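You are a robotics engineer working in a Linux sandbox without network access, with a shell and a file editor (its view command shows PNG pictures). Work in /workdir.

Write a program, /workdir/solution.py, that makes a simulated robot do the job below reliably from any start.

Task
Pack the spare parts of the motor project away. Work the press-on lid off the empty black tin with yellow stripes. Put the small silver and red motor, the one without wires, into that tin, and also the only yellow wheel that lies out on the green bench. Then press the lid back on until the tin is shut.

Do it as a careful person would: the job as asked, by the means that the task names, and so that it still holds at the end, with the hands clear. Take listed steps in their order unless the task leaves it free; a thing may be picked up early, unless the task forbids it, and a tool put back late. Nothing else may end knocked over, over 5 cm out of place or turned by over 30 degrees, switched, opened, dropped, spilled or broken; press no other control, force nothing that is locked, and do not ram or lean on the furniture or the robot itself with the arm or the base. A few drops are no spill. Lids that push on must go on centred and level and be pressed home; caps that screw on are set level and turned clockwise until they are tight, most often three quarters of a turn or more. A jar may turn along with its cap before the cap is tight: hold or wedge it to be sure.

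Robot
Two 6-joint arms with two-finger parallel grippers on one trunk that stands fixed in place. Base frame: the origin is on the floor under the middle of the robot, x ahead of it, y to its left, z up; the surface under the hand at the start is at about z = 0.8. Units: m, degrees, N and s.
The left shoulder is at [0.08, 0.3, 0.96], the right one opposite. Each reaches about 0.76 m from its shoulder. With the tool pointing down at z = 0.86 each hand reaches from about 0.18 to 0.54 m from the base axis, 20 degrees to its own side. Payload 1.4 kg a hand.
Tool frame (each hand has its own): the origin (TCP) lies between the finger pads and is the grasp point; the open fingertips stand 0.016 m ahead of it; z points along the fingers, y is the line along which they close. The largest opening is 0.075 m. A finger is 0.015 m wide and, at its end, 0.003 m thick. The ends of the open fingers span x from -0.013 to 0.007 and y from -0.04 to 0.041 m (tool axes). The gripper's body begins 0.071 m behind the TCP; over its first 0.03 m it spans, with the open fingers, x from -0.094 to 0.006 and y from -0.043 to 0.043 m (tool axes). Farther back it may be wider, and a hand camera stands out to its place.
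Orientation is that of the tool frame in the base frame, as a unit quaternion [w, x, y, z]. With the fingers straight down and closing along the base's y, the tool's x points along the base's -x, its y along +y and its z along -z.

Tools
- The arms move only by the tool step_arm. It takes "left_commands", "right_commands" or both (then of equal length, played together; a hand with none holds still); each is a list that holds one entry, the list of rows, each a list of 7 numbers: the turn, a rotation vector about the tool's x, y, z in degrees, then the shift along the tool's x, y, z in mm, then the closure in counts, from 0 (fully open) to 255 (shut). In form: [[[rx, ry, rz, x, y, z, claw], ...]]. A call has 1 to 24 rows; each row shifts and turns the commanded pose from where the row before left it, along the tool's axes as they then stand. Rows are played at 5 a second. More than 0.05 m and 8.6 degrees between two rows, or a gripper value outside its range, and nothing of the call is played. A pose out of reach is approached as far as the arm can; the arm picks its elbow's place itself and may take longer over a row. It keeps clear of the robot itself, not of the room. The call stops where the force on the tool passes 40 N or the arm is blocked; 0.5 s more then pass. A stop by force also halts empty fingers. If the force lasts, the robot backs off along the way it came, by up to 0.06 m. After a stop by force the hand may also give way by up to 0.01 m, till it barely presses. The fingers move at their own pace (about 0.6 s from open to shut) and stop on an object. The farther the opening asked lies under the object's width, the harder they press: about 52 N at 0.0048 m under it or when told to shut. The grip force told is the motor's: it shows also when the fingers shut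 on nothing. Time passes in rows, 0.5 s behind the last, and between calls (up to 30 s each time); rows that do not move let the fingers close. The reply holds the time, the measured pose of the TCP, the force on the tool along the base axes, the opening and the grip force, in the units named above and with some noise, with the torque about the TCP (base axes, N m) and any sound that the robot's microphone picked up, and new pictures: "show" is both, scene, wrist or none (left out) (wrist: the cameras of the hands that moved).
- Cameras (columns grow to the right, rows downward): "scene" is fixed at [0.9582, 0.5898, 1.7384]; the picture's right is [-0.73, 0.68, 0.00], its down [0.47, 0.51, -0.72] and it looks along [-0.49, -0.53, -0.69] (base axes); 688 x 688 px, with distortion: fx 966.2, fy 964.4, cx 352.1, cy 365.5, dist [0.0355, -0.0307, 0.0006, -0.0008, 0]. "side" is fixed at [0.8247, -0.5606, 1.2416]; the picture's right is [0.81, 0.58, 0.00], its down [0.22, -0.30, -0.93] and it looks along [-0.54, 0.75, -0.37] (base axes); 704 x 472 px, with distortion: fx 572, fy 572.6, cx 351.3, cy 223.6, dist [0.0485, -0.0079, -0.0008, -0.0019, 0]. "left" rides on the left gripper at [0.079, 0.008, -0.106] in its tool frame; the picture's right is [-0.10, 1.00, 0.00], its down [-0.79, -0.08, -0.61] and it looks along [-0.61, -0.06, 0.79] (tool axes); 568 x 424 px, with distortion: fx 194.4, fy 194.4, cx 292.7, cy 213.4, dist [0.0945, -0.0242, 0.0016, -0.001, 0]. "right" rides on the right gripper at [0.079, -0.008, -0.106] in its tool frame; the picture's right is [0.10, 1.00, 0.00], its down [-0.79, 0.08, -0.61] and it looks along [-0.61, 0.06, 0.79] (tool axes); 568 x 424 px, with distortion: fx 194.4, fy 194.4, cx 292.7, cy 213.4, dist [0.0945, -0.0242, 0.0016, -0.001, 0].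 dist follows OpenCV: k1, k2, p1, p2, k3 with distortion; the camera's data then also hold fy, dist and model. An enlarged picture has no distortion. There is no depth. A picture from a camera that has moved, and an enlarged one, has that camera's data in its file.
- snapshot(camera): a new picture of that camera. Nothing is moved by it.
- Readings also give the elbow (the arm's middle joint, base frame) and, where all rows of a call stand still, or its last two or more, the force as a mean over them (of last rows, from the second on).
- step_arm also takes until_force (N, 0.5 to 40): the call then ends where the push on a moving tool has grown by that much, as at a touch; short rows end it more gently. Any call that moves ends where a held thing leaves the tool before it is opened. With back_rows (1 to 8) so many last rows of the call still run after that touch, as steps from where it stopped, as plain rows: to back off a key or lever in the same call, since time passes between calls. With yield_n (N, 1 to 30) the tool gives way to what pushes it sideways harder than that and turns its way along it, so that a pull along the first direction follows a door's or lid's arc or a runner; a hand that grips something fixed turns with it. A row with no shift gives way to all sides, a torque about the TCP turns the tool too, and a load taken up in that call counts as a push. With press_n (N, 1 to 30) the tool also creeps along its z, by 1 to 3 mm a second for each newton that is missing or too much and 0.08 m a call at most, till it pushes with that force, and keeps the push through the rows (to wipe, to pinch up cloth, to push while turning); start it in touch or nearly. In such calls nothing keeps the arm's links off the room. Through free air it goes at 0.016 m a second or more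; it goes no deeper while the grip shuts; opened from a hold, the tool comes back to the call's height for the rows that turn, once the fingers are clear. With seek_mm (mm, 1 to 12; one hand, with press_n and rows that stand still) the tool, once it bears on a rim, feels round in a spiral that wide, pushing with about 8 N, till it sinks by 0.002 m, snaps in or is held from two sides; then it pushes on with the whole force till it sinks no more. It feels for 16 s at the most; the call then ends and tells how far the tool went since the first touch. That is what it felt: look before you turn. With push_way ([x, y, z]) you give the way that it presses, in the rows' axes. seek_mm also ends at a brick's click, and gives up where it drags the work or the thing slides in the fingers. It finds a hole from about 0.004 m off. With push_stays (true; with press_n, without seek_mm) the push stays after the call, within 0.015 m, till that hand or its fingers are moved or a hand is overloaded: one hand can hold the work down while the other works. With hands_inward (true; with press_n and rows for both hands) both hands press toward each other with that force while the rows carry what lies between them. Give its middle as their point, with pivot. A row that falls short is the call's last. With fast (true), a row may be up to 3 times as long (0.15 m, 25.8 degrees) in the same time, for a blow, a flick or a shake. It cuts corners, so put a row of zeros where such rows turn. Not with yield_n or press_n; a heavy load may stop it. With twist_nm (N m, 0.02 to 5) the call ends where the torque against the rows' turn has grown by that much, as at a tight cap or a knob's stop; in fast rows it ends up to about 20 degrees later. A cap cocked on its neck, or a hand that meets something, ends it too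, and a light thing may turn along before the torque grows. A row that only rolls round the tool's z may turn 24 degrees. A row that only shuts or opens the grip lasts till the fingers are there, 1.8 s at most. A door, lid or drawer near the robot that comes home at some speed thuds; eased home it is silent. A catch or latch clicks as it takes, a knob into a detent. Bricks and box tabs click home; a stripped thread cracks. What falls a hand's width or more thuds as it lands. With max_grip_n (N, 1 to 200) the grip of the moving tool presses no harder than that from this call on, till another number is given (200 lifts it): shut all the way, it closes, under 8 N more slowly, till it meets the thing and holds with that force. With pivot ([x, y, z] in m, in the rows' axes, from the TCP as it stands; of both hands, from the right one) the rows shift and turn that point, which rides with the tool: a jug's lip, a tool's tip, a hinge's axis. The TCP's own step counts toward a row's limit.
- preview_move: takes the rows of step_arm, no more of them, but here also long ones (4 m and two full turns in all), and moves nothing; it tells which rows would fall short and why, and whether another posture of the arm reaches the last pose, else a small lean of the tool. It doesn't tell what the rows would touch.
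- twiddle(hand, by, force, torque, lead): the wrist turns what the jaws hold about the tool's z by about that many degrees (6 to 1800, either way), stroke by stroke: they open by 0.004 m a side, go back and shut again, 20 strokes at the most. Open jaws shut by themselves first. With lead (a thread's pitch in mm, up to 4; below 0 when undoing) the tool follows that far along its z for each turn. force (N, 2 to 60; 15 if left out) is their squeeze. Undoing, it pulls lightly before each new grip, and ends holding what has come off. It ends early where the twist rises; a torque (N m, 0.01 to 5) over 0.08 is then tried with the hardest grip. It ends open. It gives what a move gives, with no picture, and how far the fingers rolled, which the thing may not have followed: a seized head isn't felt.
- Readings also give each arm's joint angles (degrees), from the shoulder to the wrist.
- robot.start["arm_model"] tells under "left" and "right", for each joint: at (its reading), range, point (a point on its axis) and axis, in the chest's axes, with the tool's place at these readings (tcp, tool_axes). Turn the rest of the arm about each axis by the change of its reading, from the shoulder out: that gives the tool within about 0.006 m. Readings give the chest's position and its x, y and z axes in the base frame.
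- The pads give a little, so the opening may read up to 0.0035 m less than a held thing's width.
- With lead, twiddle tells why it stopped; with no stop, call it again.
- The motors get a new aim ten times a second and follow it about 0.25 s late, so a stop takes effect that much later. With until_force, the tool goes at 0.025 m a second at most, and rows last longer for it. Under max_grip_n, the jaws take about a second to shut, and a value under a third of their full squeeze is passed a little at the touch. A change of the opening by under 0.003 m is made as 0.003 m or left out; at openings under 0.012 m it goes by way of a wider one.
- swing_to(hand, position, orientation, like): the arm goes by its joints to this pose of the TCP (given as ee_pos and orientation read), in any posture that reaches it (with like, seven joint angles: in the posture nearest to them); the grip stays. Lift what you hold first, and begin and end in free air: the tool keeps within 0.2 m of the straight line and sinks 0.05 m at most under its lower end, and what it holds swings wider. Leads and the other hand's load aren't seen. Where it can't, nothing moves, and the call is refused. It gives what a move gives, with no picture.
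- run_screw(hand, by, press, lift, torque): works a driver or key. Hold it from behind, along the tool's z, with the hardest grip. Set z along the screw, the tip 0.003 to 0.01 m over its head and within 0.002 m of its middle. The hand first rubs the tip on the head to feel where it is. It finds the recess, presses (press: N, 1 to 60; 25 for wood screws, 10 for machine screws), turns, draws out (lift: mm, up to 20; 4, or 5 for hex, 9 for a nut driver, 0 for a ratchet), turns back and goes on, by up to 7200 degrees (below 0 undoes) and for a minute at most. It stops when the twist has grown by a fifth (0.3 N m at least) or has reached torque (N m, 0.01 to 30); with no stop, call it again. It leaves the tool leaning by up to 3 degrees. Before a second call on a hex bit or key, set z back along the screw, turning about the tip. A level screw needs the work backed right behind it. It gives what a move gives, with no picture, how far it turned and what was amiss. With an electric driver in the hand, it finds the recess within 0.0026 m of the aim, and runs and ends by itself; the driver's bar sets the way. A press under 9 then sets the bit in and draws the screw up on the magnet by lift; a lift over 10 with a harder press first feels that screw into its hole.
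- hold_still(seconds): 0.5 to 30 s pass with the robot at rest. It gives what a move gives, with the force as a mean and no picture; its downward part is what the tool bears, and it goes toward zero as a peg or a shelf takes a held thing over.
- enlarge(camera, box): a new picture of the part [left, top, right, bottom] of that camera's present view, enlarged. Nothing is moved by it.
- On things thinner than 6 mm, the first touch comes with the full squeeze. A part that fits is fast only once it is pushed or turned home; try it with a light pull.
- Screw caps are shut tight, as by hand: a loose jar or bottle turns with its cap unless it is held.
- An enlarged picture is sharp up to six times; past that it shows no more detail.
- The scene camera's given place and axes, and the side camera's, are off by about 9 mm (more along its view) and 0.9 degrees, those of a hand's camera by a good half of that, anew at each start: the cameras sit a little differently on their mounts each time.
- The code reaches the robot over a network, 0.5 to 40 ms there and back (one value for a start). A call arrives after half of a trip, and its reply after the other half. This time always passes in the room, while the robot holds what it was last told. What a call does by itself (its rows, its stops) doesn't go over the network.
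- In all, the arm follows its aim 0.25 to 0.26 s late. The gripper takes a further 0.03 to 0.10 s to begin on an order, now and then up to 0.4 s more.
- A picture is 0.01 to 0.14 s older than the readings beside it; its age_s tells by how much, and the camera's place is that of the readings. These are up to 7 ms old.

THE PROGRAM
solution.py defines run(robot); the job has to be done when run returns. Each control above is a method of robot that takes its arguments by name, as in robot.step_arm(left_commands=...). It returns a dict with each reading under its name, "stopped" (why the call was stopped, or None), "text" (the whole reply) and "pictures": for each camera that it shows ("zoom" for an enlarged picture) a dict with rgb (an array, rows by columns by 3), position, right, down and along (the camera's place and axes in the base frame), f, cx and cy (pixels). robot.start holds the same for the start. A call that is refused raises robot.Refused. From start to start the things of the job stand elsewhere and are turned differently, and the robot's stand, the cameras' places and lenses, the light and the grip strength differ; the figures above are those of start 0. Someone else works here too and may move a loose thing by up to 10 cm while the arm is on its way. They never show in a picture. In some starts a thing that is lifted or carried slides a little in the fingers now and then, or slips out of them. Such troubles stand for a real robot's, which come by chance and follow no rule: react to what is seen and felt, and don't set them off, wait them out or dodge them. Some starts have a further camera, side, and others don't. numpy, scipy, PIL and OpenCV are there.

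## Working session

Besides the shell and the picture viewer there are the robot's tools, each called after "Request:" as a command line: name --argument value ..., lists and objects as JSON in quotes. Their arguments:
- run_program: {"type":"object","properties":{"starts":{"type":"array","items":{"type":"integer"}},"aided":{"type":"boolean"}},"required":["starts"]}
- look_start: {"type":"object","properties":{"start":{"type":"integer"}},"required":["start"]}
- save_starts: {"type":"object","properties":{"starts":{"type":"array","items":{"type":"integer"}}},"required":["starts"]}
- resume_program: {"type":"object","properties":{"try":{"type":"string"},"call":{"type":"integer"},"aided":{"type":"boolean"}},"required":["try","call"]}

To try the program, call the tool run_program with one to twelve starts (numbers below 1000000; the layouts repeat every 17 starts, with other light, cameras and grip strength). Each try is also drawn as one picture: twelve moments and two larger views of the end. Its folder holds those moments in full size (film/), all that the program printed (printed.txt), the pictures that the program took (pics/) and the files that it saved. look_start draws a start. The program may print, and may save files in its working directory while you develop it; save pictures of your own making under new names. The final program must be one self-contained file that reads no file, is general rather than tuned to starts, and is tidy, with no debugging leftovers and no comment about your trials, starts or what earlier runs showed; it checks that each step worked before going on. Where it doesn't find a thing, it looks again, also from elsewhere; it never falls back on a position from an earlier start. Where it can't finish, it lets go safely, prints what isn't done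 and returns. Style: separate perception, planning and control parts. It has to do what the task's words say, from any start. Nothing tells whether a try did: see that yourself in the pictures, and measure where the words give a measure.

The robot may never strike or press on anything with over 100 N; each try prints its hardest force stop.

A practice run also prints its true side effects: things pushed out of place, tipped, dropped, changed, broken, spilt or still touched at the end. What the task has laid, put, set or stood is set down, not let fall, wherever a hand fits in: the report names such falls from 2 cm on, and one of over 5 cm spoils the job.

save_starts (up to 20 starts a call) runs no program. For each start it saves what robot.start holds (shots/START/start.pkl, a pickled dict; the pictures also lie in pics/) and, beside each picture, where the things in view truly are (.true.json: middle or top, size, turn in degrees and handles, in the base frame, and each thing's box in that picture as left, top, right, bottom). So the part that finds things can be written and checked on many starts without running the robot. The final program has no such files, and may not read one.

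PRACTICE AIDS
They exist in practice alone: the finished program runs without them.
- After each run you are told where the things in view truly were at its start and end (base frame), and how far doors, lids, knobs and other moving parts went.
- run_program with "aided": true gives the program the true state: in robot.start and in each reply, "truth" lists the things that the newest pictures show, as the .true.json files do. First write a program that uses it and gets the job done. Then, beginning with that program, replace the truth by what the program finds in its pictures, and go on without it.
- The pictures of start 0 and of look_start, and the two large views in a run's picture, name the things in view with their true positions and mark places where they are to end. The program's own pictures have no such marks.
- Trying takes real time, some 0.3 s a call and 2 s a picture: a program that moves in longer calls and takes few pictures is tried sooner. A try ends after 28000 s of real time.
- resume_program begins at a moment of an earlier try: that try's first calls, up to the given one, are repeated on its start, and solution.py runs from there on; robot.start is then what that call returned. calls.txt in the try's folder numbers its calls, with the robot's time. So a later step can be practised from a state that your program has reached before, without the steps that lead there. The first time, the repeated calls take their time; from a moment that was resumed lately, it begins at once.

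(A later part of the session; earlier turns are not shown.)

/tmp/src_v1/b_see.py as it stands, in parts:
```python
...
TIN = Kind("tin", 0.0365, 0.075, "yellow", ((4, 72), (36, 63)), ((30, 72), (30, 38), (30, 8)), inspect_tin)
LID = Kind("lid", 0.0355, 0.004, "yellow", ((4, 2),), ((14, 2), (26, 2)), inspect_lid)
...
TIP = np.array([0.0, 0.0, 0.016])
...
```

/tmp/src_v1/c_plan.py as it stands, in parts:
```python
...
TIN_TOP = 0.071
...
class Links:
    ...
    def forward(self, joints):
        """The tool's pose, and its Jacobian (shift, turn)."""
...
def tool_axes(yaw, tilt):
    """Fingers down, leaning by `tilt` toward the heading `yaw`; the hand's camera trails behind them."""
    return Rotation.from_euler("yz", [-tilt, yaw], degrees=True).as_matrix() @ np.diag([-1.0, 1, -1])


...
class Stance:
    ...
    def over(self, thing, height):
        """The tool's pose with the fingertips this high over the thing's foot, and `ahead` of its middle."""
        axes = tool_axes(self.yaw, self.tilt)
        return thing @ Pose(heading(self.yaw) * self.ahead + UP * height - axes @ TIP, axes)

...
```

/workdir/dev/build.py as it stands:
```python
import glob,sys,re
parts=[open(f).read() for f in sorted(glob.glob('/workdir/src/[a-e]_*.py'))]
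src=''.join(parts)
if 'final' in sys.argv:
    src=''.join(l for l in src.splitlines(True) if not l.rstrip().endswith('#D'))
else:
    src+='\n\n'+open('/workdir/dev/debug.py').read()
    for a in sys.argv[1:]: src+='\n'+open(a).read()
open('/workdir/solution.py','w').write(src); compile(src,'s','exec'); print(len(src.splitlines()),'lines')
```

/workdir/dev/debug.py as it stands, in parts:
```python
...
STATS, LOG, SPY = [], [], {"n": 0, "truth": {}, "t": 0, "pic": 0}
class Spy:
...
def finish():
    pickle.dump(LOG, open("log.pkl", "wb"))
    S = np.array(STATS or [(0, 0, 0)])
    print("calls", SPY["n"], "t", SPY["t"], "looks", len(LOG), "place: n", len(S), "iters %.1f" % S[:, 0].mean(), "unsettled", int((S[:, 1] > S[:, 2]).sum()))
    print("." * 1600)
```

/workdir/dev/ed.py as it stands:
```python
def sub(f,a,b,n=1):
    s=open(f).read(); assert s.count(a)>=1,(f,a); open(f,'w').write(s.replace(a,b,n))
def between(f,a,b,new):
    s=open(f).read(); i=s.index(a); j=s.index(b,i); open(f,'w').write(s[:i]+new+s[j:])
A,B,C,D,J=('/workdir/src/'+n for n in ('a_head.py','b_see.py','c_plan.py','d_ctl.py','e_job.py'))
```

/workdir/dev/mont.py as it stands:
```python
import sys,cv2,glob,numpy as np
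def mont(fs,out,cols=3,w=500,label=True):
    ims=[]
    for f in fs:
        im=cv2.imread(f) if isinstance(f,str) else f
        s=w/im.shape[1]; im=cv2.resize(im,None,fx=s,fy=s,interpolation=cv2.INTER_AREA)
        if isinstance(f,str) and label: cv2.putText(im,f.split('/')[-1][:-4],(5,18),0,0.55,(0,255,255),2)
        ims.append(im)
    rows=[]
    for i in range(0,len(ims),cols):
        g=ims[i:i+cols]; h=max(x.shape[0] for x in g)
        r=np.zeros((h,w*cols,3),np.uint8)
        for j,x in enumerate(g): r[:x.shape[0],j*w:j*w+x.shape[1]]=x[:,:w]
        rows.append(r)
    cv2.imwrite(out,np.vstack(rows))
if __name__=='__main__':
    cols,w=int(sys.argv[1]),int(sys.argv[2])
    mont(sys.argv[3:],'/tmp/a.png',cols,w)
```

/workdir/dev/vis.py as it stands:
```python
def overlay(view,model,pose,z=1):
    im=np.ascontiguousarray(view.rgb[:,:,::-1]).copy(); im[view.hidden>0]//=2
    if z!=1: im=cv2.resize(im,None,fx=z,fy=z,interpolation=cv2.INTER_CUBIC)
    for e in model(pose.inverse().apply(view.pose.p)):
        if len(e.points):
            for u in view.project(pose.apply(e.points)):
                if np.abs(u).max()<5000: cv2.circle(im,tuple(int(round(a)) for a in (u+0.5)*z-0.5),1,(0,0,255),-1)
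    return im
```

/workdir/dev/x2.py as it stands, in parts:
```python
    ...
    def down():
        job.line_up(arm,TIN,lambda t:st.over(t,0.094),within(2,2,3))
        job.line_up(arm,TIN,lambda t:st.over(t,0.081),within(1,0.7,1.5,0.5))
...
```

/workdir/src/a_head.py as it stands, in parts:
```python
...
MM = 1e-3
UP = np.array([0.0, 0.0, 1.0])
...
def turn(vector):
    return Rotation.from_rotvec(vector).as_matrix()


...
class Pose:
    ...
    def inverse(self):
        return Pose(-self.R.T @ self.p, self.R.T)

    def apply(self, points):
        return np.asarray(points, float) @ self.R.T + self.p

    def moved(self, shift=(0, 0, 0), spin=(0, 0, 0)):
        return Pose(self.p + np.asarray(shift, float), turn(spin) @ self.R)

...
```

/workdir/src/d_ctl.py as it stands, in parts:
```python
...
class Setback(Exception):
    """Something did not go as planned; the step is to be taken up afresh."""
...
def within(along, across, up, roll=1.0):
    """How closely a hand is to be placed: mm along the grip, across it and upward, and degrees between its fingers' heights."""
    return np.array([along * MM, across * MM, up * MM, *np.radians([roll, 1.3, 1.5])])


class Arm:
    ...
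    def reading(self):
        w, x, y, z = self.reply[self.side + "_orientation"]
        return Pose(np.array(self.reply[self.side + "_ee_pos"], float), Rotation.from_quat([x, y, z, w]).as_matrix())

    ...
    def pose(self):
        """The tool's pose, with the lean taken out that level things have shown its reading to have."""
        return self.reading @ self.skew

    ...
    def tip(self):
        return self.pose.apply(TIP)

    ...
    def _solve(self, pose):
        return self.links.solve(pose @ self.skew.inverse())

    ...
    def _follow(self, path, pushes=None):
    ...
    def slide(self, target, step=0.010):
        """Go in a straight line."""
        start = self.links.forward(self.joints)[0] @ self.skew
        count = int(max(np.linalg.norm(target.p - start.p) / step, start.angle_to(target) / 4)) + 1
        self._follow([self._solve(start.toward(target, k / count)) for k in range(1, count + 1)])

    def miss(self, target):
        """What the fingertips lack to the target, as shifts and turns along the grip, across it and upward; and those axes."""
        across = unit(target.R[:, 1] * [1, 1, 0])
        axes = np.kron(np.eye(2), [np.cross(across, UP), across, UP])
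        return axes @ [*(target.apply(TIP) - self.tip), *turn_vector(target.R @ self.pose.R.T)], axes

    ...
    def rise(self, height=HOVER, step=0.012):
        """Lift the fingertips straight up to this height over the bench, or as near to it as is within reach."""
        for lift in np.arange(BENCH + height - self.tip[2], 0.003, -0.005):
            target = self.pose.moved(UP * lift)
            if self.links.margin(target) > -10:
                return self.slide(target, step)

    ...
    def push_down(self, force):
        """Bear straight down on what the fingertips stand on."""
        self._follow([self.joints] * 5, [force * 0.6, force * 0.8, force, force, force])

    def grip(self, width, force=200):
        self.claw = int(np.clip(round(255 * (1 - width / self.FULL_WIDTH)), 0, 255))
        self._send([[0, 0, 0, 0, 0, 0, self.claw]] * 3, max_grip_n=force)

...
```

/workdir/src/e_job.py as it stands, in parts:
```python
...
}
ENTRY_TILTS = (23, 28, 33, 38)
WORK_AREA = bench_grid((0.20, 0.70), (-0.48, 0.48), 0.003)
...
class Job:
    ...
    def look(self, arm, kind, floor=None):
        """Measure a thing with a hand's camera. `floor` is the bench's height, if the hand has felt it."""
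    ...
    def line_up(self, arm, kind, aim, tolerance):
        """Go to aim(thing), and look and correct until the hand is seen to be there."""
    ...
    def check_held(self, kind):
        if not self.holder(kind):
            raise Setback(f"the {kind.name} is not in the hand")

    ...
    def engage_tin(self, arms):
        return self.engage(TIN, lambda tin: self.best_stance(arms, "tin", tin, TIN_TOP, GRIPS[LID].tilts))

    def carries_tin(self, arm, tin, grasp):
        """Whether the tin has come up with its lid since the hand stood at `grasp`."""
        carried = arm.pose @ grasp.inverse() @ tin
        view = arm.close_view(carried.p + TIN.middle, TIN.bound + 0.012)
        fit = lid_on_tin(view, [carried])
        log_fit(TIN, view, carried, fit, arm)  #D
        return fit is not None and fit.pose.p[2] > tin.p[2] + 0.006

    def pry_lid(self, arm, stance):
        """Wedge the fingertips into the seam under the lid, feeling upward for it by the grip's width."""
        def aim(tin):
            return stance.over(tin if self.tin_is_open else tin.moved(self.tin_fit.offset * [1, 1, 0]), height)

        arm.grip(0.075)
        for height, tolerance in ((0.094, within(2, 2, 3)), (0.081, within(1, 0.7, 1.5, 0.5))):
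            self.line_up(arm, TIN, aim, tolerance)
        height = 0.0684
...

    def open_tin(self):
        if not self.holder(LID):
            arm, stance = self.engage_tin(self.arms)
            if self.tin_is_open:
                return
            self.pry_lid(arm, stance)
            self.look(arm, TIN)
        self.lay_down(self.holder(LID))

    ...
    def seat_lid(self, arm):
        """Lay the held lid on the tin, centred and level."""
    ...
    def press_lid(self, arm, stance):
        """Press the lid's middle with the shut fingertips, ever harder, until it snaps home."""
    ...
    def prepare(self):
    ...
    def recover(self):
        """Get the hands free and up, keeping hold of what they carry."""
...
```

```bash
cd /workdir; for r in runs/0[0-2]*; do n=$(grep -c -i "pop" $r/printed.txt); echo "$r pops=$n lines=$(wc -l < $r/printed.txt)"; done | tr '\n' ';'; echo; cat shots/0/pics/000_scene.true.json | python3 -c "
import json,sys
for t in json.load(sys.stdin)['things']:
    if 'tin' in t['name'] or 'lid' in t['name']: print(t)"
```

```text
runs/002_start0 pops=0 lines=37;runs/003_start0 pops=0 lines=48;runs/004_start0 pops=0 lines=2;runs/005_start0 pops=0 lines=34;runs/006_start4 pops=0 lines=12;runs/007_start0 pops=0 lines=0;runs/007_start13 pops=0 lines=0;runs/007_start14 pops=0 lines=0;runs/007_start3 pops=0 lines=0;runs/007_start6 pops=0 lines=0;runs/007_start7 pops=0 lines=0;runs/008_start4 pops=0 lines=13;runs/009_start0 pops=0 lines=9;runs/010_start0 pops=0 lines=48;runs/011_start0 pops=0 lines=11;runs/012_start0 pops=0 lines=19;runs/013_start0 pops=0 lines=25;runs/014_start0 pops=0 lines=27;runs/015_start0 pops=0 lines=11;runs/016_start0 pops=0 lines=12;runs/016_start4 pops=0 lines=4;runs/017_start0 pops=0 lines=33;runs/018_start0 pops=0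 lines=14;runs/019_start4 pops=0 lines=12;runs/020_start0 pops=0 lines=6;runs/020_start4 pops=0 lines=10;runs/021_start0 pops=0 lines=14;runs/022_start0 pops=0 lines=12;runs/023_start4 pops=3 lines=16;runs/024_start4 pops=0 lines=0;runs/025_start0 pops=0 lines=145;runs/026_start0 pops=0 lines=6;runs/027_start0 pops=0 lines=6;runs/028_start0 pops=1 lines=74;runs/029_start0 pops=0 lines=36;runs/029_start1 pops=1 lines=36;runs/029_start2 pops=1 lines=13;runs/029_start3 pops=1 lines=31;
{'name': 'empty wax polish tin', 'centre': [0.455, 0.015, 0.835], 'size': [0.072, 0.072, 0.071], 'yaw': -75.0, 'tilt': 0, 'foot_top_z': [0.8, 0.871], 'box': [305, 419, 367, 503]}
{'name': 'lid', 'centre': [0.455, 0.015, 0.873], 'size': [0.071, 0.071, 0.004], 'yaw': -75.0, 'tilt': 0, 'foot_top_z': [0.872, 0.875], 'box': [309, 419, 364, 461]}
```

```bash
cd /workdir; for r in 019_start4 020_start0 020_start4 021_start0 022_start0 023_start4 024_start4; do echo "== $r"; cut -c1-260 runs/$r/printed.txt | grep -v "^\.\.\.\." | head -20; done; for r in 026_start0 027_start0 028_start0 029_start0 029_start1 029_start2 029_start3 030_start0 030_start3; do echo "== $r";  grep -h "TRY\|pry" runs/$r/printed.txt | cut -c1-200; done
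```

```text
== 019_start4
20 0.0693 15.8 [ 0.2 -0.3 -1.4] [-0.2   0.18  0.26] [([0.389, 0.058, 0.835], 0), ([0.389, 0.058, 0.873], 0)] 
 up 0.069 16.0 [-2.3  2.1  8.4] [-4.89  3.17 -4.93] [([0.387, 0.059, 0.844], 1), ([0.387, 0.059, 0.882], 1)] 
 down 0.069 16.3 [-0.3 -0.2 -1.6] [ 1.6 -1.9  0.6] [([0.39, 0.056, 0.836], 0), ([0.39, 0.056, 0.873], 0)] 
35 0.0687 32.2 [-0.4 -0.3 -1.6] [-0.56  0.04 -0.25] [([0.39, 0.056, 0.835], 0), ([0.39, 0.056, 0.873], 0)] 
 up 0.0687 32.7 [-3.3  1.6  7.4] [-0.12 -0.05 -3.84] [([0.386, 0.059, 0.844], 1), ([0.387, 0.059, 0.882], 1)] 
 down 0.0687 32.6 [-0.8  0.3 -1.8] [ 1.4 -1.6  0. ] [([0.389, 0.056, 0.835], 0), ([0.389, 0.056, 0.873], 0)] 
200 0.0684 54.9 [-0.7  0.4 -1.9] [ 3.   -2.51  0.87] [([0.389, 0.056, 0.835], 0), ([0.389, 0.056, 0.873], 0)] 
 up 0.0684 54.5 [-3.6  2.3  6.1] [-2.71  1.73 -5.22] [([0.385, 0.059, 0.843], 1), ([0.386, 0.059, 0.881], 1)] 
 down 0.0684 54.9 [-1.6  0.6 -1.8] [ 1.6 -1.6  0.6] [([0.389, 0.057, 0.835], 0), ([0.389, 0.057, 0.873], 0)] 
200 0.0684 55.1 [-1.6  0.6 -1.8] [ 1.79 -1.79  0.55] [([0.389, 0.057, 0.835], 0), ([0.389, 0.057, 0.873], 0)] 
 up 0.0684 54.5 [-3.6  2.2  6.2] [-2.99  1.89 -4.94] [([0.386, 0.059, 0.843], 1), ([0.386, 0.059, 0.881], 1)] 
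 down 0.0684 54.8 [-1.   0.6 -2. ] [ 3.4 -2.2  1.2] [([0.389, 0.057, 0.836], 0), ([0.389, 0.057, 0.873], 0)] 
== 020_start0
74.5 [-0.46 -0.41 74.05]
TEXT 
   0.0688 up 0.0 [ 0.9  1.8 15. ] [ 2.9 -1.3  0.8] [([0.453, 0.013, 0.835], 0), ([0.453, 0.013, 0.873], 0)] 
73.5 [ 1.05  2.19 71.39]
   0.0691 up 0.0684 [-1.   0.4 13.9] [-4.13  2.49 -3.33] [([0.454, 0.014, 0.835], 0), ([0.453, 0.015, 0.887], 1)] 
RELEASED
== 020_start4
74.5 [-1.07  0.45 75.  ]
73.5 [ 0.1   0.03 73.92]
TEXT 
72.5 [-0.61  0.51 72.42]
TEXT 
71.5 [ 1.05 -0.63 71.73]
TEXT 
70.5 [-0.99 -0.46 69.77]
   0.0696 up 0.0684 [-2.7  0.4  9.6] [-1.11  0.77 -2.68] [([0.386, 0.038, 0.835], 0), ([0.382, 0.039, 0.882], 1)] 
RELEASED
== 021_start0
near 0.0684 [ 1.5 -0.4 -8.1] [-3.88  2.44 -1.39] [([0.454, 0.014, 0.835], 0), ([0.454, 0.014, 0.879], 1)] None []
down 0.0684 [  3.9  -2.1 -14. ] [ 6.82 -4.8   3.38] [([0.454, 0.014, 0.835], 0), ([0.457, 0.012, 0.874], 1)] None []
open 0.0749 [  4.2  -2.5 -13.7] [-2.68  1.7  -1.61] [([0.454, 0.014, 0.835], 0), ([0.457, 0.012, 0.873], 0)] None []
2 0.0 [  3.7  -2.8 -10.6] [ 4.43 -2.55  3.31] [([0.454, 0.014, 0.835], 0), ([0.457, 0.012, 0.873], 0)] None []
4 0.0 [  3.8  -2.7 -11.1] [ 5.03 -3.25  4.84] [([0.454, 0.014, 0.835], 0), ([0.457, 0.012, 0.873], 0)] None []
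7 0.0 [  3.8  -2.  -11.8] [-0.5  -0.05  6.2 ] [([0.454, 0.014, 0.835], 0), ([0.457, 0.012, 0.873], 0)] None []
10 0.0 [  3.4  -2.1 -12.3] [ 2.7  -1.23 10.17] [([0.454, 0.014, 0.835], 0), ([0.457, 0.012, 0.873], 0)] None []
14 0.0 [  3.8  -1.1 -12.6] [-2.87  1.64 11.86] [([0.454, 0.014, 0.835], 0), ([0.457, 0.012, 0.873], 0)] None []
18 0.0 [  3.7  -0.6 -13.1] [-1.23  0.23 16.52] [([0.454, 0.014, 0.835], 0), ([0.457, 0.012, 0.873], 0)] None []
22 0.0 [  3.5  -0.5 -13.7] [ 0.05 -0.33 20.66] [([0.454, 0.014, 0.835], 0), ([0.457, 0.012, 0.873], 0)] None []
26 0.0 [  1.7   0.4 -15.9] [-2.36  1.46 23.01] [([0.454, 0.014, 0.835], 0), ([0.457, 0.012, 0.873], 0)] None []
30 0.0 [  0.6   1.5 -20.4] [-0.22  0.49 26.51] [([0.454, 0.014, 0.835], 0), ([0.457, 0.012, 0.873], 0)] None []
34 0.0 [  0.4   2.4 -21.1] [-1.67  0.85 29.48] [([0.454, 0.014, 0.835], 0), ([0.457, 0.012, 0.873], 0)] None []
test 0.0706 [-2.2  2.4 -8.1] [-7.48  5.06 -4.65] [([0.447, 0.019, 0.842], 3), ([0.451, 0.017, 0.879], 3)] None []
== 022_start0
down 0.0684 [  0.9  -0.4 -12.7] [-3.83  2.81  0.66] [([0.454, 0.014, 0.835], 0), ([0.454, 0.014, 0.875], 0)] None [] 
open 0.0749 [  1.3  -0.7 -12.8] [-0.69  0.4   1.01] [([0.454, 0.014, 0.835], 0), ([0.454, 0.014, 0.875], 0)] None [] 
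3 0.0 [ 0.9 -1.  -8.8] [-0.73  0.62  2.07] [([0.454, 0.014, 0.835], 0), ([0.453, 0.014, 0.875], 0)] None [] 
7 0.0 [ 0.9 -0.8 -9.5] [-1.29  0.55  5.36] [([0.454, 0.014, 0.835], 0), ([0.453, 0.014, 0.874], 0)] None [] 
12 0.0 [  1.5   0.6 -10.3] [-0.76  0.26 10.6 ] [([0.454, 0.014, 0.835], 0), ([0.454, 0.014, 0.874], 0)] None [] 
18 0.0 [  0.8   0.4 -12.2] [ 0.45 -0.44 16.04] [([0.454, 0.014, 0.835], 0), ([0.454, 0.014, 0.873], 0)] None [('heard', 'snap')] 
24 0.0 [  0.3   0.7 -13. ] [-2.32  2.23 20.41] [([0.454, 0.014, 0.835], 0), ([0.454, 0.014, 0.873], 0)] None [] 
30 0.0 [ -2.3   2.3 -18.9] [-1.84  1.65 25.62] [([0.454, 0.014, 0.835], 0), ([0.454, 0.014, 0.873], 0)] None [] 
TEXT 
36 0.0 [  2.3  -2.2 -10.4] [ 2.18 -1.55 32.62] [([0.454, 0.014, 0.835], 0), ([0.454, 0.014, 0.873], 0)] stopped in row 3 (left hand): the arm was blocked (hand on something outside); the commanded pose is now the measured one [('stops so far', 1), ('stopped in
TEXT 
test 0.0608 [ 0.3 -0.7 -0.1] [ 1.42 -0.72 -1.68] [([0.452, 0.014, 0.835], 0), ([0.452, 0.014, 0.873], 0)] stopped in row 3 (left hand): the held thing left the tool; the commanded pose is now the measured one [('stops so far', 1), ('stopped in row 3 (left hand
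== 023_start4
TEXT 
20 [ 0.3  0.2 71. ] w12 52.5 dz 4.4 
20 [ 0.8  0.8 70. ] w12 69.6 dz 0.0  | full 68.4 dz 0.6 (74, 36) pop | open (73, 35) snap | lift 68.4 (86, 35)  | press snap
20 [-0.7  0.5 69.8] w12 69.3 dz 0.0  | full 68.4 dz 2.9 (76, 35) pop | open (75, 35)  | press snap
20 [-0.1  1.1 68.6] w12 70.5 dz 0.0  | full 70.2 dz 0.1 (73, 36)  | open (73, 35)  | lift 68.4 (89, 35) pop
20 [ 0.2  1.  68.7] w12 54.6 dz 1.9 
5 [-0.1 -0.4 72.2] w12 53.7 dz -0.1 
5 [ 0.2  0.7 70.9] w12 54.0 dz 0.1 
5 [-10.1   6.8  80.6] w12 52.8 dz 3.4 
5 [ 1.3 -4.4 63. ] w12 53.7 dz -0.3 
5 [-5.   0.8 72.2] w12 54.0 dz -1.0 
5 [-0.1 -1.8 65.8] w12 54.0 dz -0.4 
32 [ 5.5 -3.6 69.5] w12 51.9 dz 0.7 
32 [ 3.5 -6.  66.8] w12 52.8 dz 0.7 
32 [-1.2 -0.9 70.6] w12 52.5 dz -0.9 
32 [-1.7  4.7 67.6] w12 53.7 dz -0.5 
== 024_start4
== 026_start0
== 027_start0
== 028_start0
[53]   pry seen 66.4 x 0.1 0.0713 43.5 
[57]   pry seen 66.3 x 0.2 0.0713 42.8 
[62]   pry seen 66.6 x 0.1 0.0713 43.3 
[67]   pry seen 66.7 x 0.5 0.0702 51.7 
[91]   pry seen 67.4 x -0.1 0.0702 51.2 
[95]   pry seen 67.3 x 0.6 0.0702 51.8 
[118]   pry seen 67.6 x -0.0 0.0702 52.0 
[123]   pry seen 68.8 x 0.3 0.0702 51.2 
[127]   pry seen 69.7 x 0.1 0.0702 51.5 
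[132]   pry seen 71.0 x 0.7 0.0684 50.6 pop
== 029_start0
TRY 68.0 eff 68.63 roll 0.13 | w12 70.6  | up 1.6 70.6  | full 70.2 F 50  | open 
TRY 68.5 eff 68.79 roll -0.13 | w12 70.6  | up 1.9 70.6  | full 70.2 F 51  | open 
TRY 69.0 eff 68.73 roll -0.14 | w12 70.6  | up 0.5 70.6  | full 70.2 F 50  | open 
== 029_start1
TRY 68.0 eff 68.09 roll 0.09 | w12 70.5  | up 0.6 70.5  | full 70.0 F 51  | open 
TRY 68.5 eff 68.60 roll 0.10 | w12 70.5  | up 2.6 70.5  | full 70.0 F 51  | open 
TRY 69.0 eff 69.31 roll -0.04 | w12 70.5  | up 0.2 70.5  | full 70.0 F 51  | open 
TRY 69.5 eff 69.06 roll 0.06 | w12 70.5  | up 0.6 70.5  | full 70.0 F 51  | open 
TRY 70.0 eff 69.85 roll 0.06 | w12 70.5  | up -0.5 70.5  | full 70.0 F 51  | open 
TRY 70.5 eff 70.92 roll 0.13 | w12 70.5  | up 1.0 69.0  | full 68.3 F 50 pop | lift (82, 35) pop | open pop off [ 0. -0. -0.] | press 34 
== 029_start2
TRY 68.0 eff 68.70 roll -0.19 | w12 70.7  | up 1.6 69.8  | full 69.2 F 47 pop | lift (80, 35) pop | open pop off [ 0. -0. -0.] | press 34 
== 029_start3
TRY 68.0 eff 68.17 roll -0.29 | w12 70.7  | up -0.6 70.4  | full 70.1 F 52  | open 
TRY 68.5 eff 68.14 roll -0.01 | w12 70.4  | up 0.9 70.4  | full 70.1 F 52  | open 
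TRY 69.0 eff 69.04 roll -0.02 | w12 70.4  | up -0.1 70.4  | full 70.1 F 52  | open 
TRY 69.5 eff 69.80 roll -0.08 | w12 70.4  | up -0.2 70.4  | full 70.1 F 52  | open 
TRY 70.0 eff 70.06 roll -0.09 | w12 70.4  | up 2.1 69.1  | full 68.5 F 31 pop | lift (85, 35) pop | open pop off [ 0. -0. -0.] | press 34 
== 030_start0
[32]   pry h 68.4 seen 69.1 w12 71.3 up 69.1 full 68.4 
[62]   pry h 67.5 seen 67.8 w12 70.6 up 70.6 full 70.2 
[90]   pry h 68.1 seen 68.5 w12 70.6 up 70.6 full 70.2 
[103]   pry h 68.7 seen 68.9 w12 70.6 up 70.6 full 70.2 
[119]   pry h 69.3 seen 68.9 w12 70.6 up 70.6 full 70.2 
[156]   pry h 69.9 seen 70.5 w12 70.6 up 69.1 full 68.4 pop
== 030_start3
[34]   pry h 68.4 seen 68.4 w12 70.4 up 70.4 full 70.1 
[50]   pry h 69.0 seen 68.8 w12 70.4 up 69.4 full 68.5 pop
```

```bash
cd /workdir; cat > dev/x3.py <<'EOF'

def tr(arm):
    arm.robot.snapshot(camera='scene')
    T=SPY['truth']; l,t=T['lid'],T['empty wax polish tin']
    return 'lid %d tin %d tilt %d xy %d %d'%(round((l['centre'][2]-0.8)*1000),round((t['centre'][2]-0.8)*1000),t['tilt'],t['centre'][0]*1000,t['centre'][1]*1000)
def run(robot):
    robot=Spy(robot); job=Job(robot)
    global dbg
    job.prepare()
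    dbg=lambda *a:None
    height=0.0700
    for trial in range(4):
      try:
        arm,st=job.engage_tin(job.arms)
        job.line_up(arm,TIN,lambda t:st.over(t,0.094),within(2,2,3))
        job.line_up(arm,TIN,lambda t:st.over(t,0.081),within(1,0.7,1.5,0.5))
        for k in range(8):
            job.line_up(arm,TIN,lambda t:st.over(t,height),within(0.8,0.8,0.4,0.3))
            tin,grasp=job.known[TIN],arm.pose; arm.sounds=''
            e,_=arm.miss(st.over(tin,height))
            s='T%d h %.1f seen %.1f x %.1f rd %.1f'%(trial,height/MM,(height-e[2])/MM,-e[0]/MM,(arm.reading.apply(TIP)[2]-0.8)/MM)
            arm.grip(0.063,8); w=arm.width; s+=' | w8 %.1f %s'%(w/MM,arm.sounds)
            if w>0.0701 or w<0.066:
                print(s); arm.grip(0.075); height+=0.0007 if w>0.07 else -0.0012; continue
            arm.push_down(10); s+=' | push %.1f dz %.1f'%(arm.width/MM,(arm.pose.p-grasp.p)[2]/MM)
            arm.grip(0.063); s+=' | full %.1f %s'%(arm.width/MM,arm.sounds)
            g2=arm.links.forward(arm.joints)[0]@arm.skew; tip=g2.apply(TIP)
            def pitched(a):
                R=turn(g2.R[:,1]*-np.radians(a))@g2.R
                return Pose(tip-R@TIP,R)
            a=0
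            while 'pop' not in arm.sounds and a<15:
                a+=5; arm._follow([arm._solve(pitched(a-2.5)),arm._solve(pitched(a))],[10,10])
                s+=' | p%d lean %.0f w %.1f %s [%s]'%(a,180-arm.pose.lean,arm.width/MM,arm.sounds,tr(arm))
            if a: arm._follow([arm._solve(pitched(b)) for b in np.linspace(a,0,4)[1:]],[5,2,0])
            if 'pop' in arm.sounds and arm.width>0.066:
                arm.load,arm.load_pose=LID,grasp.inverse()@tin.moved(UP*TIN_TOP)
                arm.slide(grasp.moved(UP*0.016),0.004); s+=' | lift %s [%s]'%(arm.sounds,tr(arm))
                T=SPY['truth']
                if T['lid']['centre'][2]-T['empty wax polish tin']['centre'][2]>0.042:
                    print(s); arm.rise(); job.look(arm,TIN); st2=job.seat_lid(arm); job.press_lid(arm,st2); print('  reclosed',arm.sounds); break
                arm.load=None
            print(s)
            arm.slide(grasp); arm.grip(0.075)
      except Setback as e:
        print('SETBACK',e); job.recover()
    arm.rise(); finish()
EOF
python3 dev/build.py dev/x3.py; python3 - <<'EOF'
import sys; sys.path.insert(0,'/workdir/dev')
from lib import *
R=tool_axes(0,20); R2=turn(R[:,1]*-np.radians(10))@R
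print(R[:,2],R2[:,2])
EOF
```

```text
1513 lines
[ 0.342  0.    -0.94 ] [ 0.5    0.    -0.866]
```

Request:
run_program --starts '[4,6]' --aided true

```text
start 4: the program ran to its end; ended at 368 s after 413 calls; force stops 0; side effects: none; picture: runs/032_start4/film.png
truly, at the start (base frame, m): empty wax polish tin middle [0.389, 0.058, 0.835], turned 91.0 degrees; spare motor middle [0.415, -0.152, 0.808], turned -90.0 degrees; push-on toy wheel middle [0.403, 0.174, 0.803], turned -45.0 degrees; red spare motor shaft middle [0.415, -0.171, 0.807], turned to 0.0 degrees (shut 0.0, open 360.0); white motor lead middle [0.564, -0.252, 0.809]; lolly stick middle [0.503, 0.425, 0.801], turned -92.0 degrees; blue motor lead middle [0.583, -0.256, 0.809]; wood offcut middle [0.53, -0.44, 0.805], turned -75.0 degrees; wired motor middle [0.575, -0.223, 0.808], turned 90.0 degrees; lolly stick middle [0.525, 0.44, 0.801], turned -87.0 degrees; hot glue stick middle [0.579, 0.381, 0.803], turned -171.0 degrees; hot glue stick middle [0.596, 0.365, 0.803], turned 177.0 degrees; sawn pine block middle [0.6, -0.385, 0.81], turned 5.0 degrees; lid middle [0.389, 0.058, 0.873], turned 91.0 degrees; hot glue stick middle [0.617, 0.37, 0.803], turned 4.0 degrees; wood offcut middle [0.515, -0.53, 0.805], turned -35.0 degrees
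truly, at the end (base frame, m): empty wax polish tin middle [0.389, 0.054, 0.835], turned 94.0 degrees; spare motor middle [0.415, -0.152, 0.808], turned -90.0 degrees; push-on toy wheel middle [0.403, 0.174, 0.803], turned -45.0 degrees; lid middle [0.389, 0.054, 0.873], turned 107.0 degrees; toy phone bottle middle [0.568, -0.003, 0.81], turned 87.0 degrees; stalked bottle cap middle [0.571, -0.064, 0.81], turned 89.0 degrees; ringed propeller middle [0.569, -0.083, 0.816], turned -90.0 degrees; red spare motor shaft middle [0.415, -0.171, 0.807], turned to 0.0 degrees (shut 0.0, open 360.0); wood offcut middle [0.53, -0.44, 0.805], turned -75.0 degrees; wood offcut middle [0.515, -0.53, 0.805], turned -35.0 degrees; notched wooden stick middle [0.648, -0.001, 0.809], turned -90.0 degrees; white motor lead middle [0.564, -0.252, 0.809]; sawn pine block middle [0.6, -0.385, 0.81], turned 5.0 degrees; blue motor lead middle [0.583, -0.256, 0.809]; wired motor middle [0.575, -0.223, 0.808], turned 90.0 degrees; red push-in terminal middle [0.657, -0.309, 0.809], turned to 0.0 degrees (shut 0.0, open 90.0)
truly, parts that move: red spare motor shaft turns from 0 (shut) to 360 (open) degrees: 0 at the start, 0 to 0 on the way, 0 at the end; red push-in terminal turns from 0 (shut) to 90 (open) degrees: 0 at the start, 0 to 0 on the way, 0 at the end; black push-in terminal turns from 0 (shut) to 90 (open) degrees: 0 at the start, 0 to 0 on the way, 0 at the end; battery box switch slides from 0 (shut) to 8 (open) mm: -0 at the start, -0 to -0 on the way, -0 at the end; pinwheel pin turns from 0 (shut) to 360 (open) degrees: 0 at the start, 0 to 0 on the way, 0 at the end
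an 24 w 68.7  [lid 73 tin 35 tilt 0 xy 389 54] | p10 lean 29 w 68.7  [lid 73 tin 35 tilt 0 xy 389 54] | p15 lean 34 w 68.7  [lid 73 tin 35 tilt 0 xy 389 54]
T3 h 70.2 seen 70.1 x -0.9 rd 68.5 | w8 69.3  | push 69.3 dz -0.9 | full 68.4  | p5 lean 24 w 68.4  [lid 73 tin 35 tilt 0 xy 389 54] | p10 lean 29 w 68.4  [lid 73 tin 35 tilt 0 xy 389 54] | p15 lean 34 w 68.4  [lid 73 tin 35 tilt 0 xy 389 54]
T3 h 70.2 seen 69.6 x -0.2 rd 67.7 | w8 69.3  | push 69.3 dz -0.4 | full 68.7  | p5 lean 24 w 68.7  [lid 73 tin 35 tilt 0 xy 389 54] | p10 lean 29 w 68.7  [lid 73 tin 35 tilt 0 xy 389 54] | p15 lean 34 w 68.7  [lid 73 tin 35 tilt 0 xy 389 54]
T3 h 70.2 seen 70.3 x 0.1 rd 68.5 | w8 69.3  | push 69.3 dz -0.6 | full 68.7  | p5 lean 24 w 68.4 pop [lid 75 tin 35 tilt 0 xy 389 54] | lift pop [lid 83 tin 35 tilt 0 xy 389 54]
  reclosed snap
calls 413 t 368.1 looks 60 place: n 37 iters 3.3 unsettled 1
.............................................................................................................................................................................................................................................................................................................................................................................................................................................................................................................................................................................................................................................................................................................................................................................................................................................................................................................................................................................................................................................................................................................................................................................................................................................................................................................................................................................................................................................................................................................................................................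...................................................................................................

start 6: the program ran to its end; ended at 287 s after 331 calls; force stops 0; side effects: none; picture: runs/032_start6/film.png
truly, at the start (base frame, m): empty wax polish tin middle [0.393, -0.05, 0.835], turned 11.0 degrees; spare motor middle [0.465, -0.102, 0.808], turned -90.0 degrees; push-on toy wheel middle [0.524, 0.163, 0.803], turned 3.0 degrees; wood offcut middle [0.58, -0.39, 0.805], turned -75.0 degrees; lid middle [0.393, -0.05, 0.873], turned 11.0 degrees; lolly stick middle [0.553, 0.475, 0.801], turned -92.0 degrees; white motor lead middle [0.614, -0.202, 0.809]; wood offcut middle [0.565, -0.48, 0.805], turned -35.0 degrees; blue motor lead middle [0.633, -0.206, 0.809]; sawn pine block middle [0.65, -0.335, 0.81], turned 5.0 degrees; wired motor middle [0.625, -0.173, 0.808], turned 90.0 degrees; lolly stick middle [0.575, 0.49, 0.801], turned -87.0 degrees; hot glue stick middle [0.629, 0.431, 0.803], turned -171.0 degrees; hot glue stick middle [0.646, 0.415, 0.803], turned 177.0 degrees; red push-in terminal middle [0.707, -0.259, 0.809], turned to 0.0 degrees (shut 0.0, open 90.0); black push-in terminal middle [0.707, -0.241, 0.809], turned to 0.0 degrees (shut 0.0, open 90.0)
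truly, at the end (base frame, m): empty wax polish tin middle [0.393, -0.055, 0.835], turned 17.0 degrees; spare motor middle [0.465, -0.102, 0.808], turned -90.0 degrees; push-on toy wheel middle [0.524, 0.163, 0.803], turned 3.0 degrees; lid middle [0.393, -0.055, 0.873], turned 28.0 degrees; red spare motor shaft middle [0.465, -0.121, 0.807], turned to 0.0 degrees (shut 0.0, open 360.0); ringed propeller middle [0.619, -0.033, 0.816], turned -90.0 degrees; pinwheel pin middle [0.619, -0.033, 0.816], turned to 0.0 degrees (shut 0.0, open 360.0); stalked bottle cap middle [0.621, -0.014, 0.81], turned 89.0 degrees; toy phone bottle middle [0.618, 0.047, 0.81], turned 87.0 degrees; wired motor middle [0.625, -0.173, 0.808], turned 90.0 degrees; lolly stick middle [0.553, 0.475, 0.801], turned -92.0 degrees; white motor lead middle [0.614, -0.202, 0.809]; blue motor lead middle [0.633, -0.206, 0.809]; lolly stick middle [0.575, 0.49, 0.801], turned -87.0 degrees; hot glue stick middle [0.629, 0.431, 0.803], turned -171.0 degrees; notched wooden stick middle [0.698, 0.049, 0.809], turned -90.0 degrees
truly, parts that move: red push-in terminal turns from 0 (shut) to 90 (open) degrees: 0 at the start, 0 to 0 on the way, 0 at the end; black push-in terminal turns from 0 (shut) to 90 (open) degrees: 0 at the start, 0 to 0 on the way, 0 at the end; battery box switch slides from 0 (shut) to 8 (open) mm: -0 at the start, -0 to -0 on the way, -0 at the end; red spare motor shaft turns from 0 (shut) to 360 (open) degrees: 0 at the start, 0 to 0 on the way, 0 at the end; pinwheel pin turns from 0 (shut) to 360 (open) degrees: 0 at the start, 0 to 0 on the way, 0 at the end
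 seen 69.5 x -0.5 rd 67.8 | w8 69.0  | push 69.2 dz 0.5 | full 68.4 pop | lift pop [lid 84 tin 35 tilt 0 xy 391 -52]
  reclosed snap
T1 h 70.0 seen 70.3 x 0.1 rd 68.3 | w8 69.4  | push 69.6 dz -1.7 | full 68.6  | p5 lean 24 w 68.6  [lid 73 tin 35 tilt 0 xy 393 -52] | p10 lean 29 w 68.4 pop [lid 75 tin 35 tilt 0 xy 393 -52] | lift pop [lid 89 tin 35 tilt 0 xy 393 -52]
  reclosed snap
T2 h 70.0 seen 70.6 x -0.5 rd 68.5 | w8 69.0  | push 69.0 dz -1.1 | full 68.4  | p5 lean 25 w 68.4 pop [lid 74 tin 35 tilt 0 xy 392 -53] | lift pop [lid 86 tin 35 tilt 0 xy 392 -53]
  reclosed snap
T3 h 70.0 seen 69.7 x -0.4 rd 68.0 | w8 69.2  | push 69.2 dz -0.7 | full 68.4  | p5 lean 24 w 68.4  [lid 73 tin 35 tilt 0 xy 393 -55] | p10 lean 29 w 68.4 pop [lid 75 tin 35 tilt 0 xy 393 -55] | lift pop [lid 85 tin 35 tilt 0 xy 393 -55]
  reclosed snap
calls 331 t 287.2 looks 53 place: n 30 iters 3.2 unsettled 1
.............................................................................................................................................................................................................................................................................................................................................................................................................................................................................................................................................................................................................................................................................................................................................................................................................................................................................................................................................................................................................................................................................................................................................................................................................................................................................................................................................................................................................................................................................................................................................................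...................................................................................................
```

```bash
cd /workdir; for s in 4 6; do echo "== $s"; grep -v "^\.\.\.\.\|^\[" runs/032_start$s/printed.txt | sed 's/ tilt 0 xy [0-9 -]*//g; s/lean //g' | cut -c1-250; done
```

```text
== 4
T0 h 70.0 seen 70.2 x 0.4 rd 68.4 | w8 69.6  | push 69.9 dz -1.0 | full 68.7 pop | lift pop [lid 86 tin 35]
  reclosed snap
T1 h 70.0 seen 70.0 x 0.1 rd 68.1 | w8 70.2 
T1 h 70.7 seen 70.4 x 0.1 rd 68.8 | w8 70.2 
T1 h 71.4 seen 72.0 x 0.5 rd 70.0 | w8 62.7 
T1 h 70.2 seen 70.5 x -0.3 rd 68.5 | w8 69.9  | push 70.5 dz -2.2 | full 69.6  | p5 24 w 69.3 pop [lid 75 tin 35] | lift pop [lid 86 tin 35]
  reclosed snap
T2 h 70.2 seen 70.4 x -0.1 rd 68.7 | w8 69.9  | push 70.2 dz -2.0 | full 69.3 pop | lift pop [lid 89 tin 35]
  reclosed snap
T3 h 70.2 seen 70.2 x 0.0 rd 68.2 | w8 69.3  | push 69.6 dz -1.5 | full 68.7  | p5 24 w 68.7  [lid 73 tin 35] | p10 29 w 68.7  [lid 73 tin 35] | p15 34 w 68.7  [lid 73 tin 36]
T3 h 70.2 seen 70.0 x 0.8 rd 68.3 | w8 69.3  | push 69.3 dz -0.8 | full 68.7  | p5 24 w 68.7  [lid 73 tin 35] | p10 29 w 68.7  [lid 73 tin 35] | p15 34 w 68.7  [lid 73 tin 35]
T3 h 70.2 seen 70.1 x -0.9 rd 68.5 | w8 69.3  | push 69.3 dz -0.9 | full 68.4  | p5 24 w 68.4  [lid 73 tin 35] | p10 29 w 68.4  [lid 73 tin 35] | p15 34 w 68.4  [lid 73 tin 35]
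T3 h 70.2 seen 69.6 x -0.2 rd 67.7 | w8 69.3  | push 69.3 dz -0.4 | full 68.7  | p5 24 w 68.7  [lid 73 tin 35] | p10 29 w 68.7  [lid 73 tin 35] | p15 34 w 68.7  [lid 73 tin 35]
T3 h 70.2 seen 70.3 x 0.1 rd 68.5 | w8 69.3  | push 69.3 dz -0.6 | full 68.7  | p5 24 w 68.4 pop [lid 75 tin 35] | lift pop [lid 83 tin 35]
  reclosed snap
calls 413 t 368.1 looks 60 place: n 37 iters 3.3 unsettled 1
== 6
T0 h 70.0 seen 70.5 x 0.1 rd 68.5 | w8 69.2  | push 69.2 dz -1.2 | full 68.4 pop | lift popsnap [lid 79 tin 41 tilt 1 xy 389 -53]
T0 h 70.0 seen 69.5 x -0.5 rd 67.8 | w8 69.0  | push 69.2 dz 0.5 | full 68.4 pop | lift pop [lid 84 tin 35]
  reclosed snap
T1 h 70.0 seen 70.3 x 0.1 rd 68.3 | w8 69.4  | push 69.6 dz -1.7 | full 68.6  | p5 24 w 68.6  [lid 73 tin 35] | p10 29 w 68.4 pop [lid 75 tin 35] | lift pop [lid 89 tin 35]
  reclosed snap
T2 h 70.0 seen 70.6 x -0.5 rd 68.5 | w8 69.0  | push 69.0 dz -1.1 | full 68.4  | p5 25 w 68.4 pop [lid 74 tin 35] | lift pop [lid 86 tin 35]
  reclosed snap
T3 h 70.0 seen 69.7 x -0.4 rd 68.0 | w8 69.2  | push 69.2 dz -0.7 | full 68.4  | p5 24 w 68.4  [lid 73 tin 35] | p10 29 w 68.4 pop [lid 75 tin 35] | lift pop [lid 85 tin 35]
  reclosed snap
calls 331 t 287.2 looks 53 place: n 30 iters 3.2 unsettled 1
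```

```bash
cd /workdir; PYTHONPATH=dev python3 - <<'EOF'
from ed import *
sub(D,'''    def grip(self, width, force=200):''','''    def tip_back(self, angle, force):
        """Lean the fingers further about their tips, while bearing down."""
        start = self.links.forward(self.joints)[0] @ self.skew
        turns = [turn(start.R[:, 1] * -np.radians(a)) @ start.R for a in (angle / 2, angle)]
        self._follow([self._solve(Pose(start.apply(TIP) - axes @ TIP, axes)) for axes in turns], [force] * 2)

    def grip(self, width, force=200):''')
between(J,'    def pry_lid(','    def open_tin(','''    def lever_lid(self, arm):
        """Pinch the lid's edge lightly, slide the fingertips down on to the tin's rim, then squeeze and lever."""
        arm.sounds = ""
        arm.grip(0.063, 4)
        s = "w %.1f" % (arm.width / MM)  #D
        if arm.width > LID_WIDTHS[0]:
            arm.push_down(10)
            s += " push %.1f" % (arm.width / MM)  #D
            arm.grip(0.063)
            s += " full %.1f" % (arm.width / MM)  #D
        for _ in range(4):
            if LID_WIDTHS[0] < arm.width < LID_WIDTHS[1] and "pop" not in arm.sounds:
                arm.tip_back(5, 10)
                s += " tip %.1f" % (arm.width / MM)  #D
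        dbg("  pry", s, arm.sounds)  #D
        return "pop" in arm.sounds and arm.width > LID_WIDTHS[0]

    def pry_lid(self, arm, stance):
        """Work the lid off; the grip's width tells whether the fingertips are over its edge, on it or under it."""
        def aim(tin):
            return stance.over(tin if self.tin_is_open else tin.moved(self.tin_fit.offset * [1, 1, 0]), height)

        arm.grip(0.075)
        for height, tolerance in ((0.094, within(2, 2, 3)), (0.081, within(1, 0.7, 1.5, 0.5))):
            self.line_up(arm, TIN, aim, tolerance)
        height = 0.0703
        for _ in range(12):
            self.line_up(arm, TIN, aim, within(0.8, 0.8, 0.4, 0.3))
            tin, before = self.known[TIN], arm.pose
            dbg("  pry h %.1f seen %.1f" % (height / MM, (arm.tip[2] - tin.p[2]) / MM))  #D
            popped = self.lever_lid(arm)
            grasp, width = arm.pose, arm.width
            if popped:
                arm.load, arm.load_pose = LID, grasp.inverse() @ tin.moved(UP * TIN_TOP)
                arm.slide(grasp.moved(UP * 0.020), 0.004)
                self.check_held(LID)
                if "snap" not in arm.sounds and not self.carries_tin(arm, tin, grasp):
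                    arm.rise()
                    self.check_held(LID)
                    return
                dbg("  pry relatched", arm.sounds)  #D
                arm.load = None
                arm.slide(grasp, 0.004)
            arm.grip(0.075)
            arm.slide(before.moved(UP * 0.004))
            height += -0.001 if width < LID_WIDTHS[0] else 0.0007 if width > LID_WIDTHS[1] else -0.0002
        raise Setback("the lid does not come off")

''')
sub(J,'ENTRY_TILTS =','LID_WIDTHS = (0.066, 0.0698)\nENTRY_TILTS =')
EOF
cat > dev/x3.py <<'EOF'

def run(robot):
    robot=Spy(robot); job=Job(robot)
    job.prepare()
    for trial in range(5):
      try:
        arm,st=job.engage_tin(job.arms)
        job.pry_lid(arm,st); job.look(arm,TIN); dbg('OPEN',job.tin_is_open, 'held tilt',180-arm.load_pose.lean)
        st2=job.seat_lid(arm); job.press_lid(arm,st2); dbg('RECLOSED',arm.sounds)
      except Setback as e:
        print('SETBACK',e); job.recover()
    arm.rise(); finish()
EOF
python3 dev/build.py dev/x3.py
```

```text
1498 lines
```

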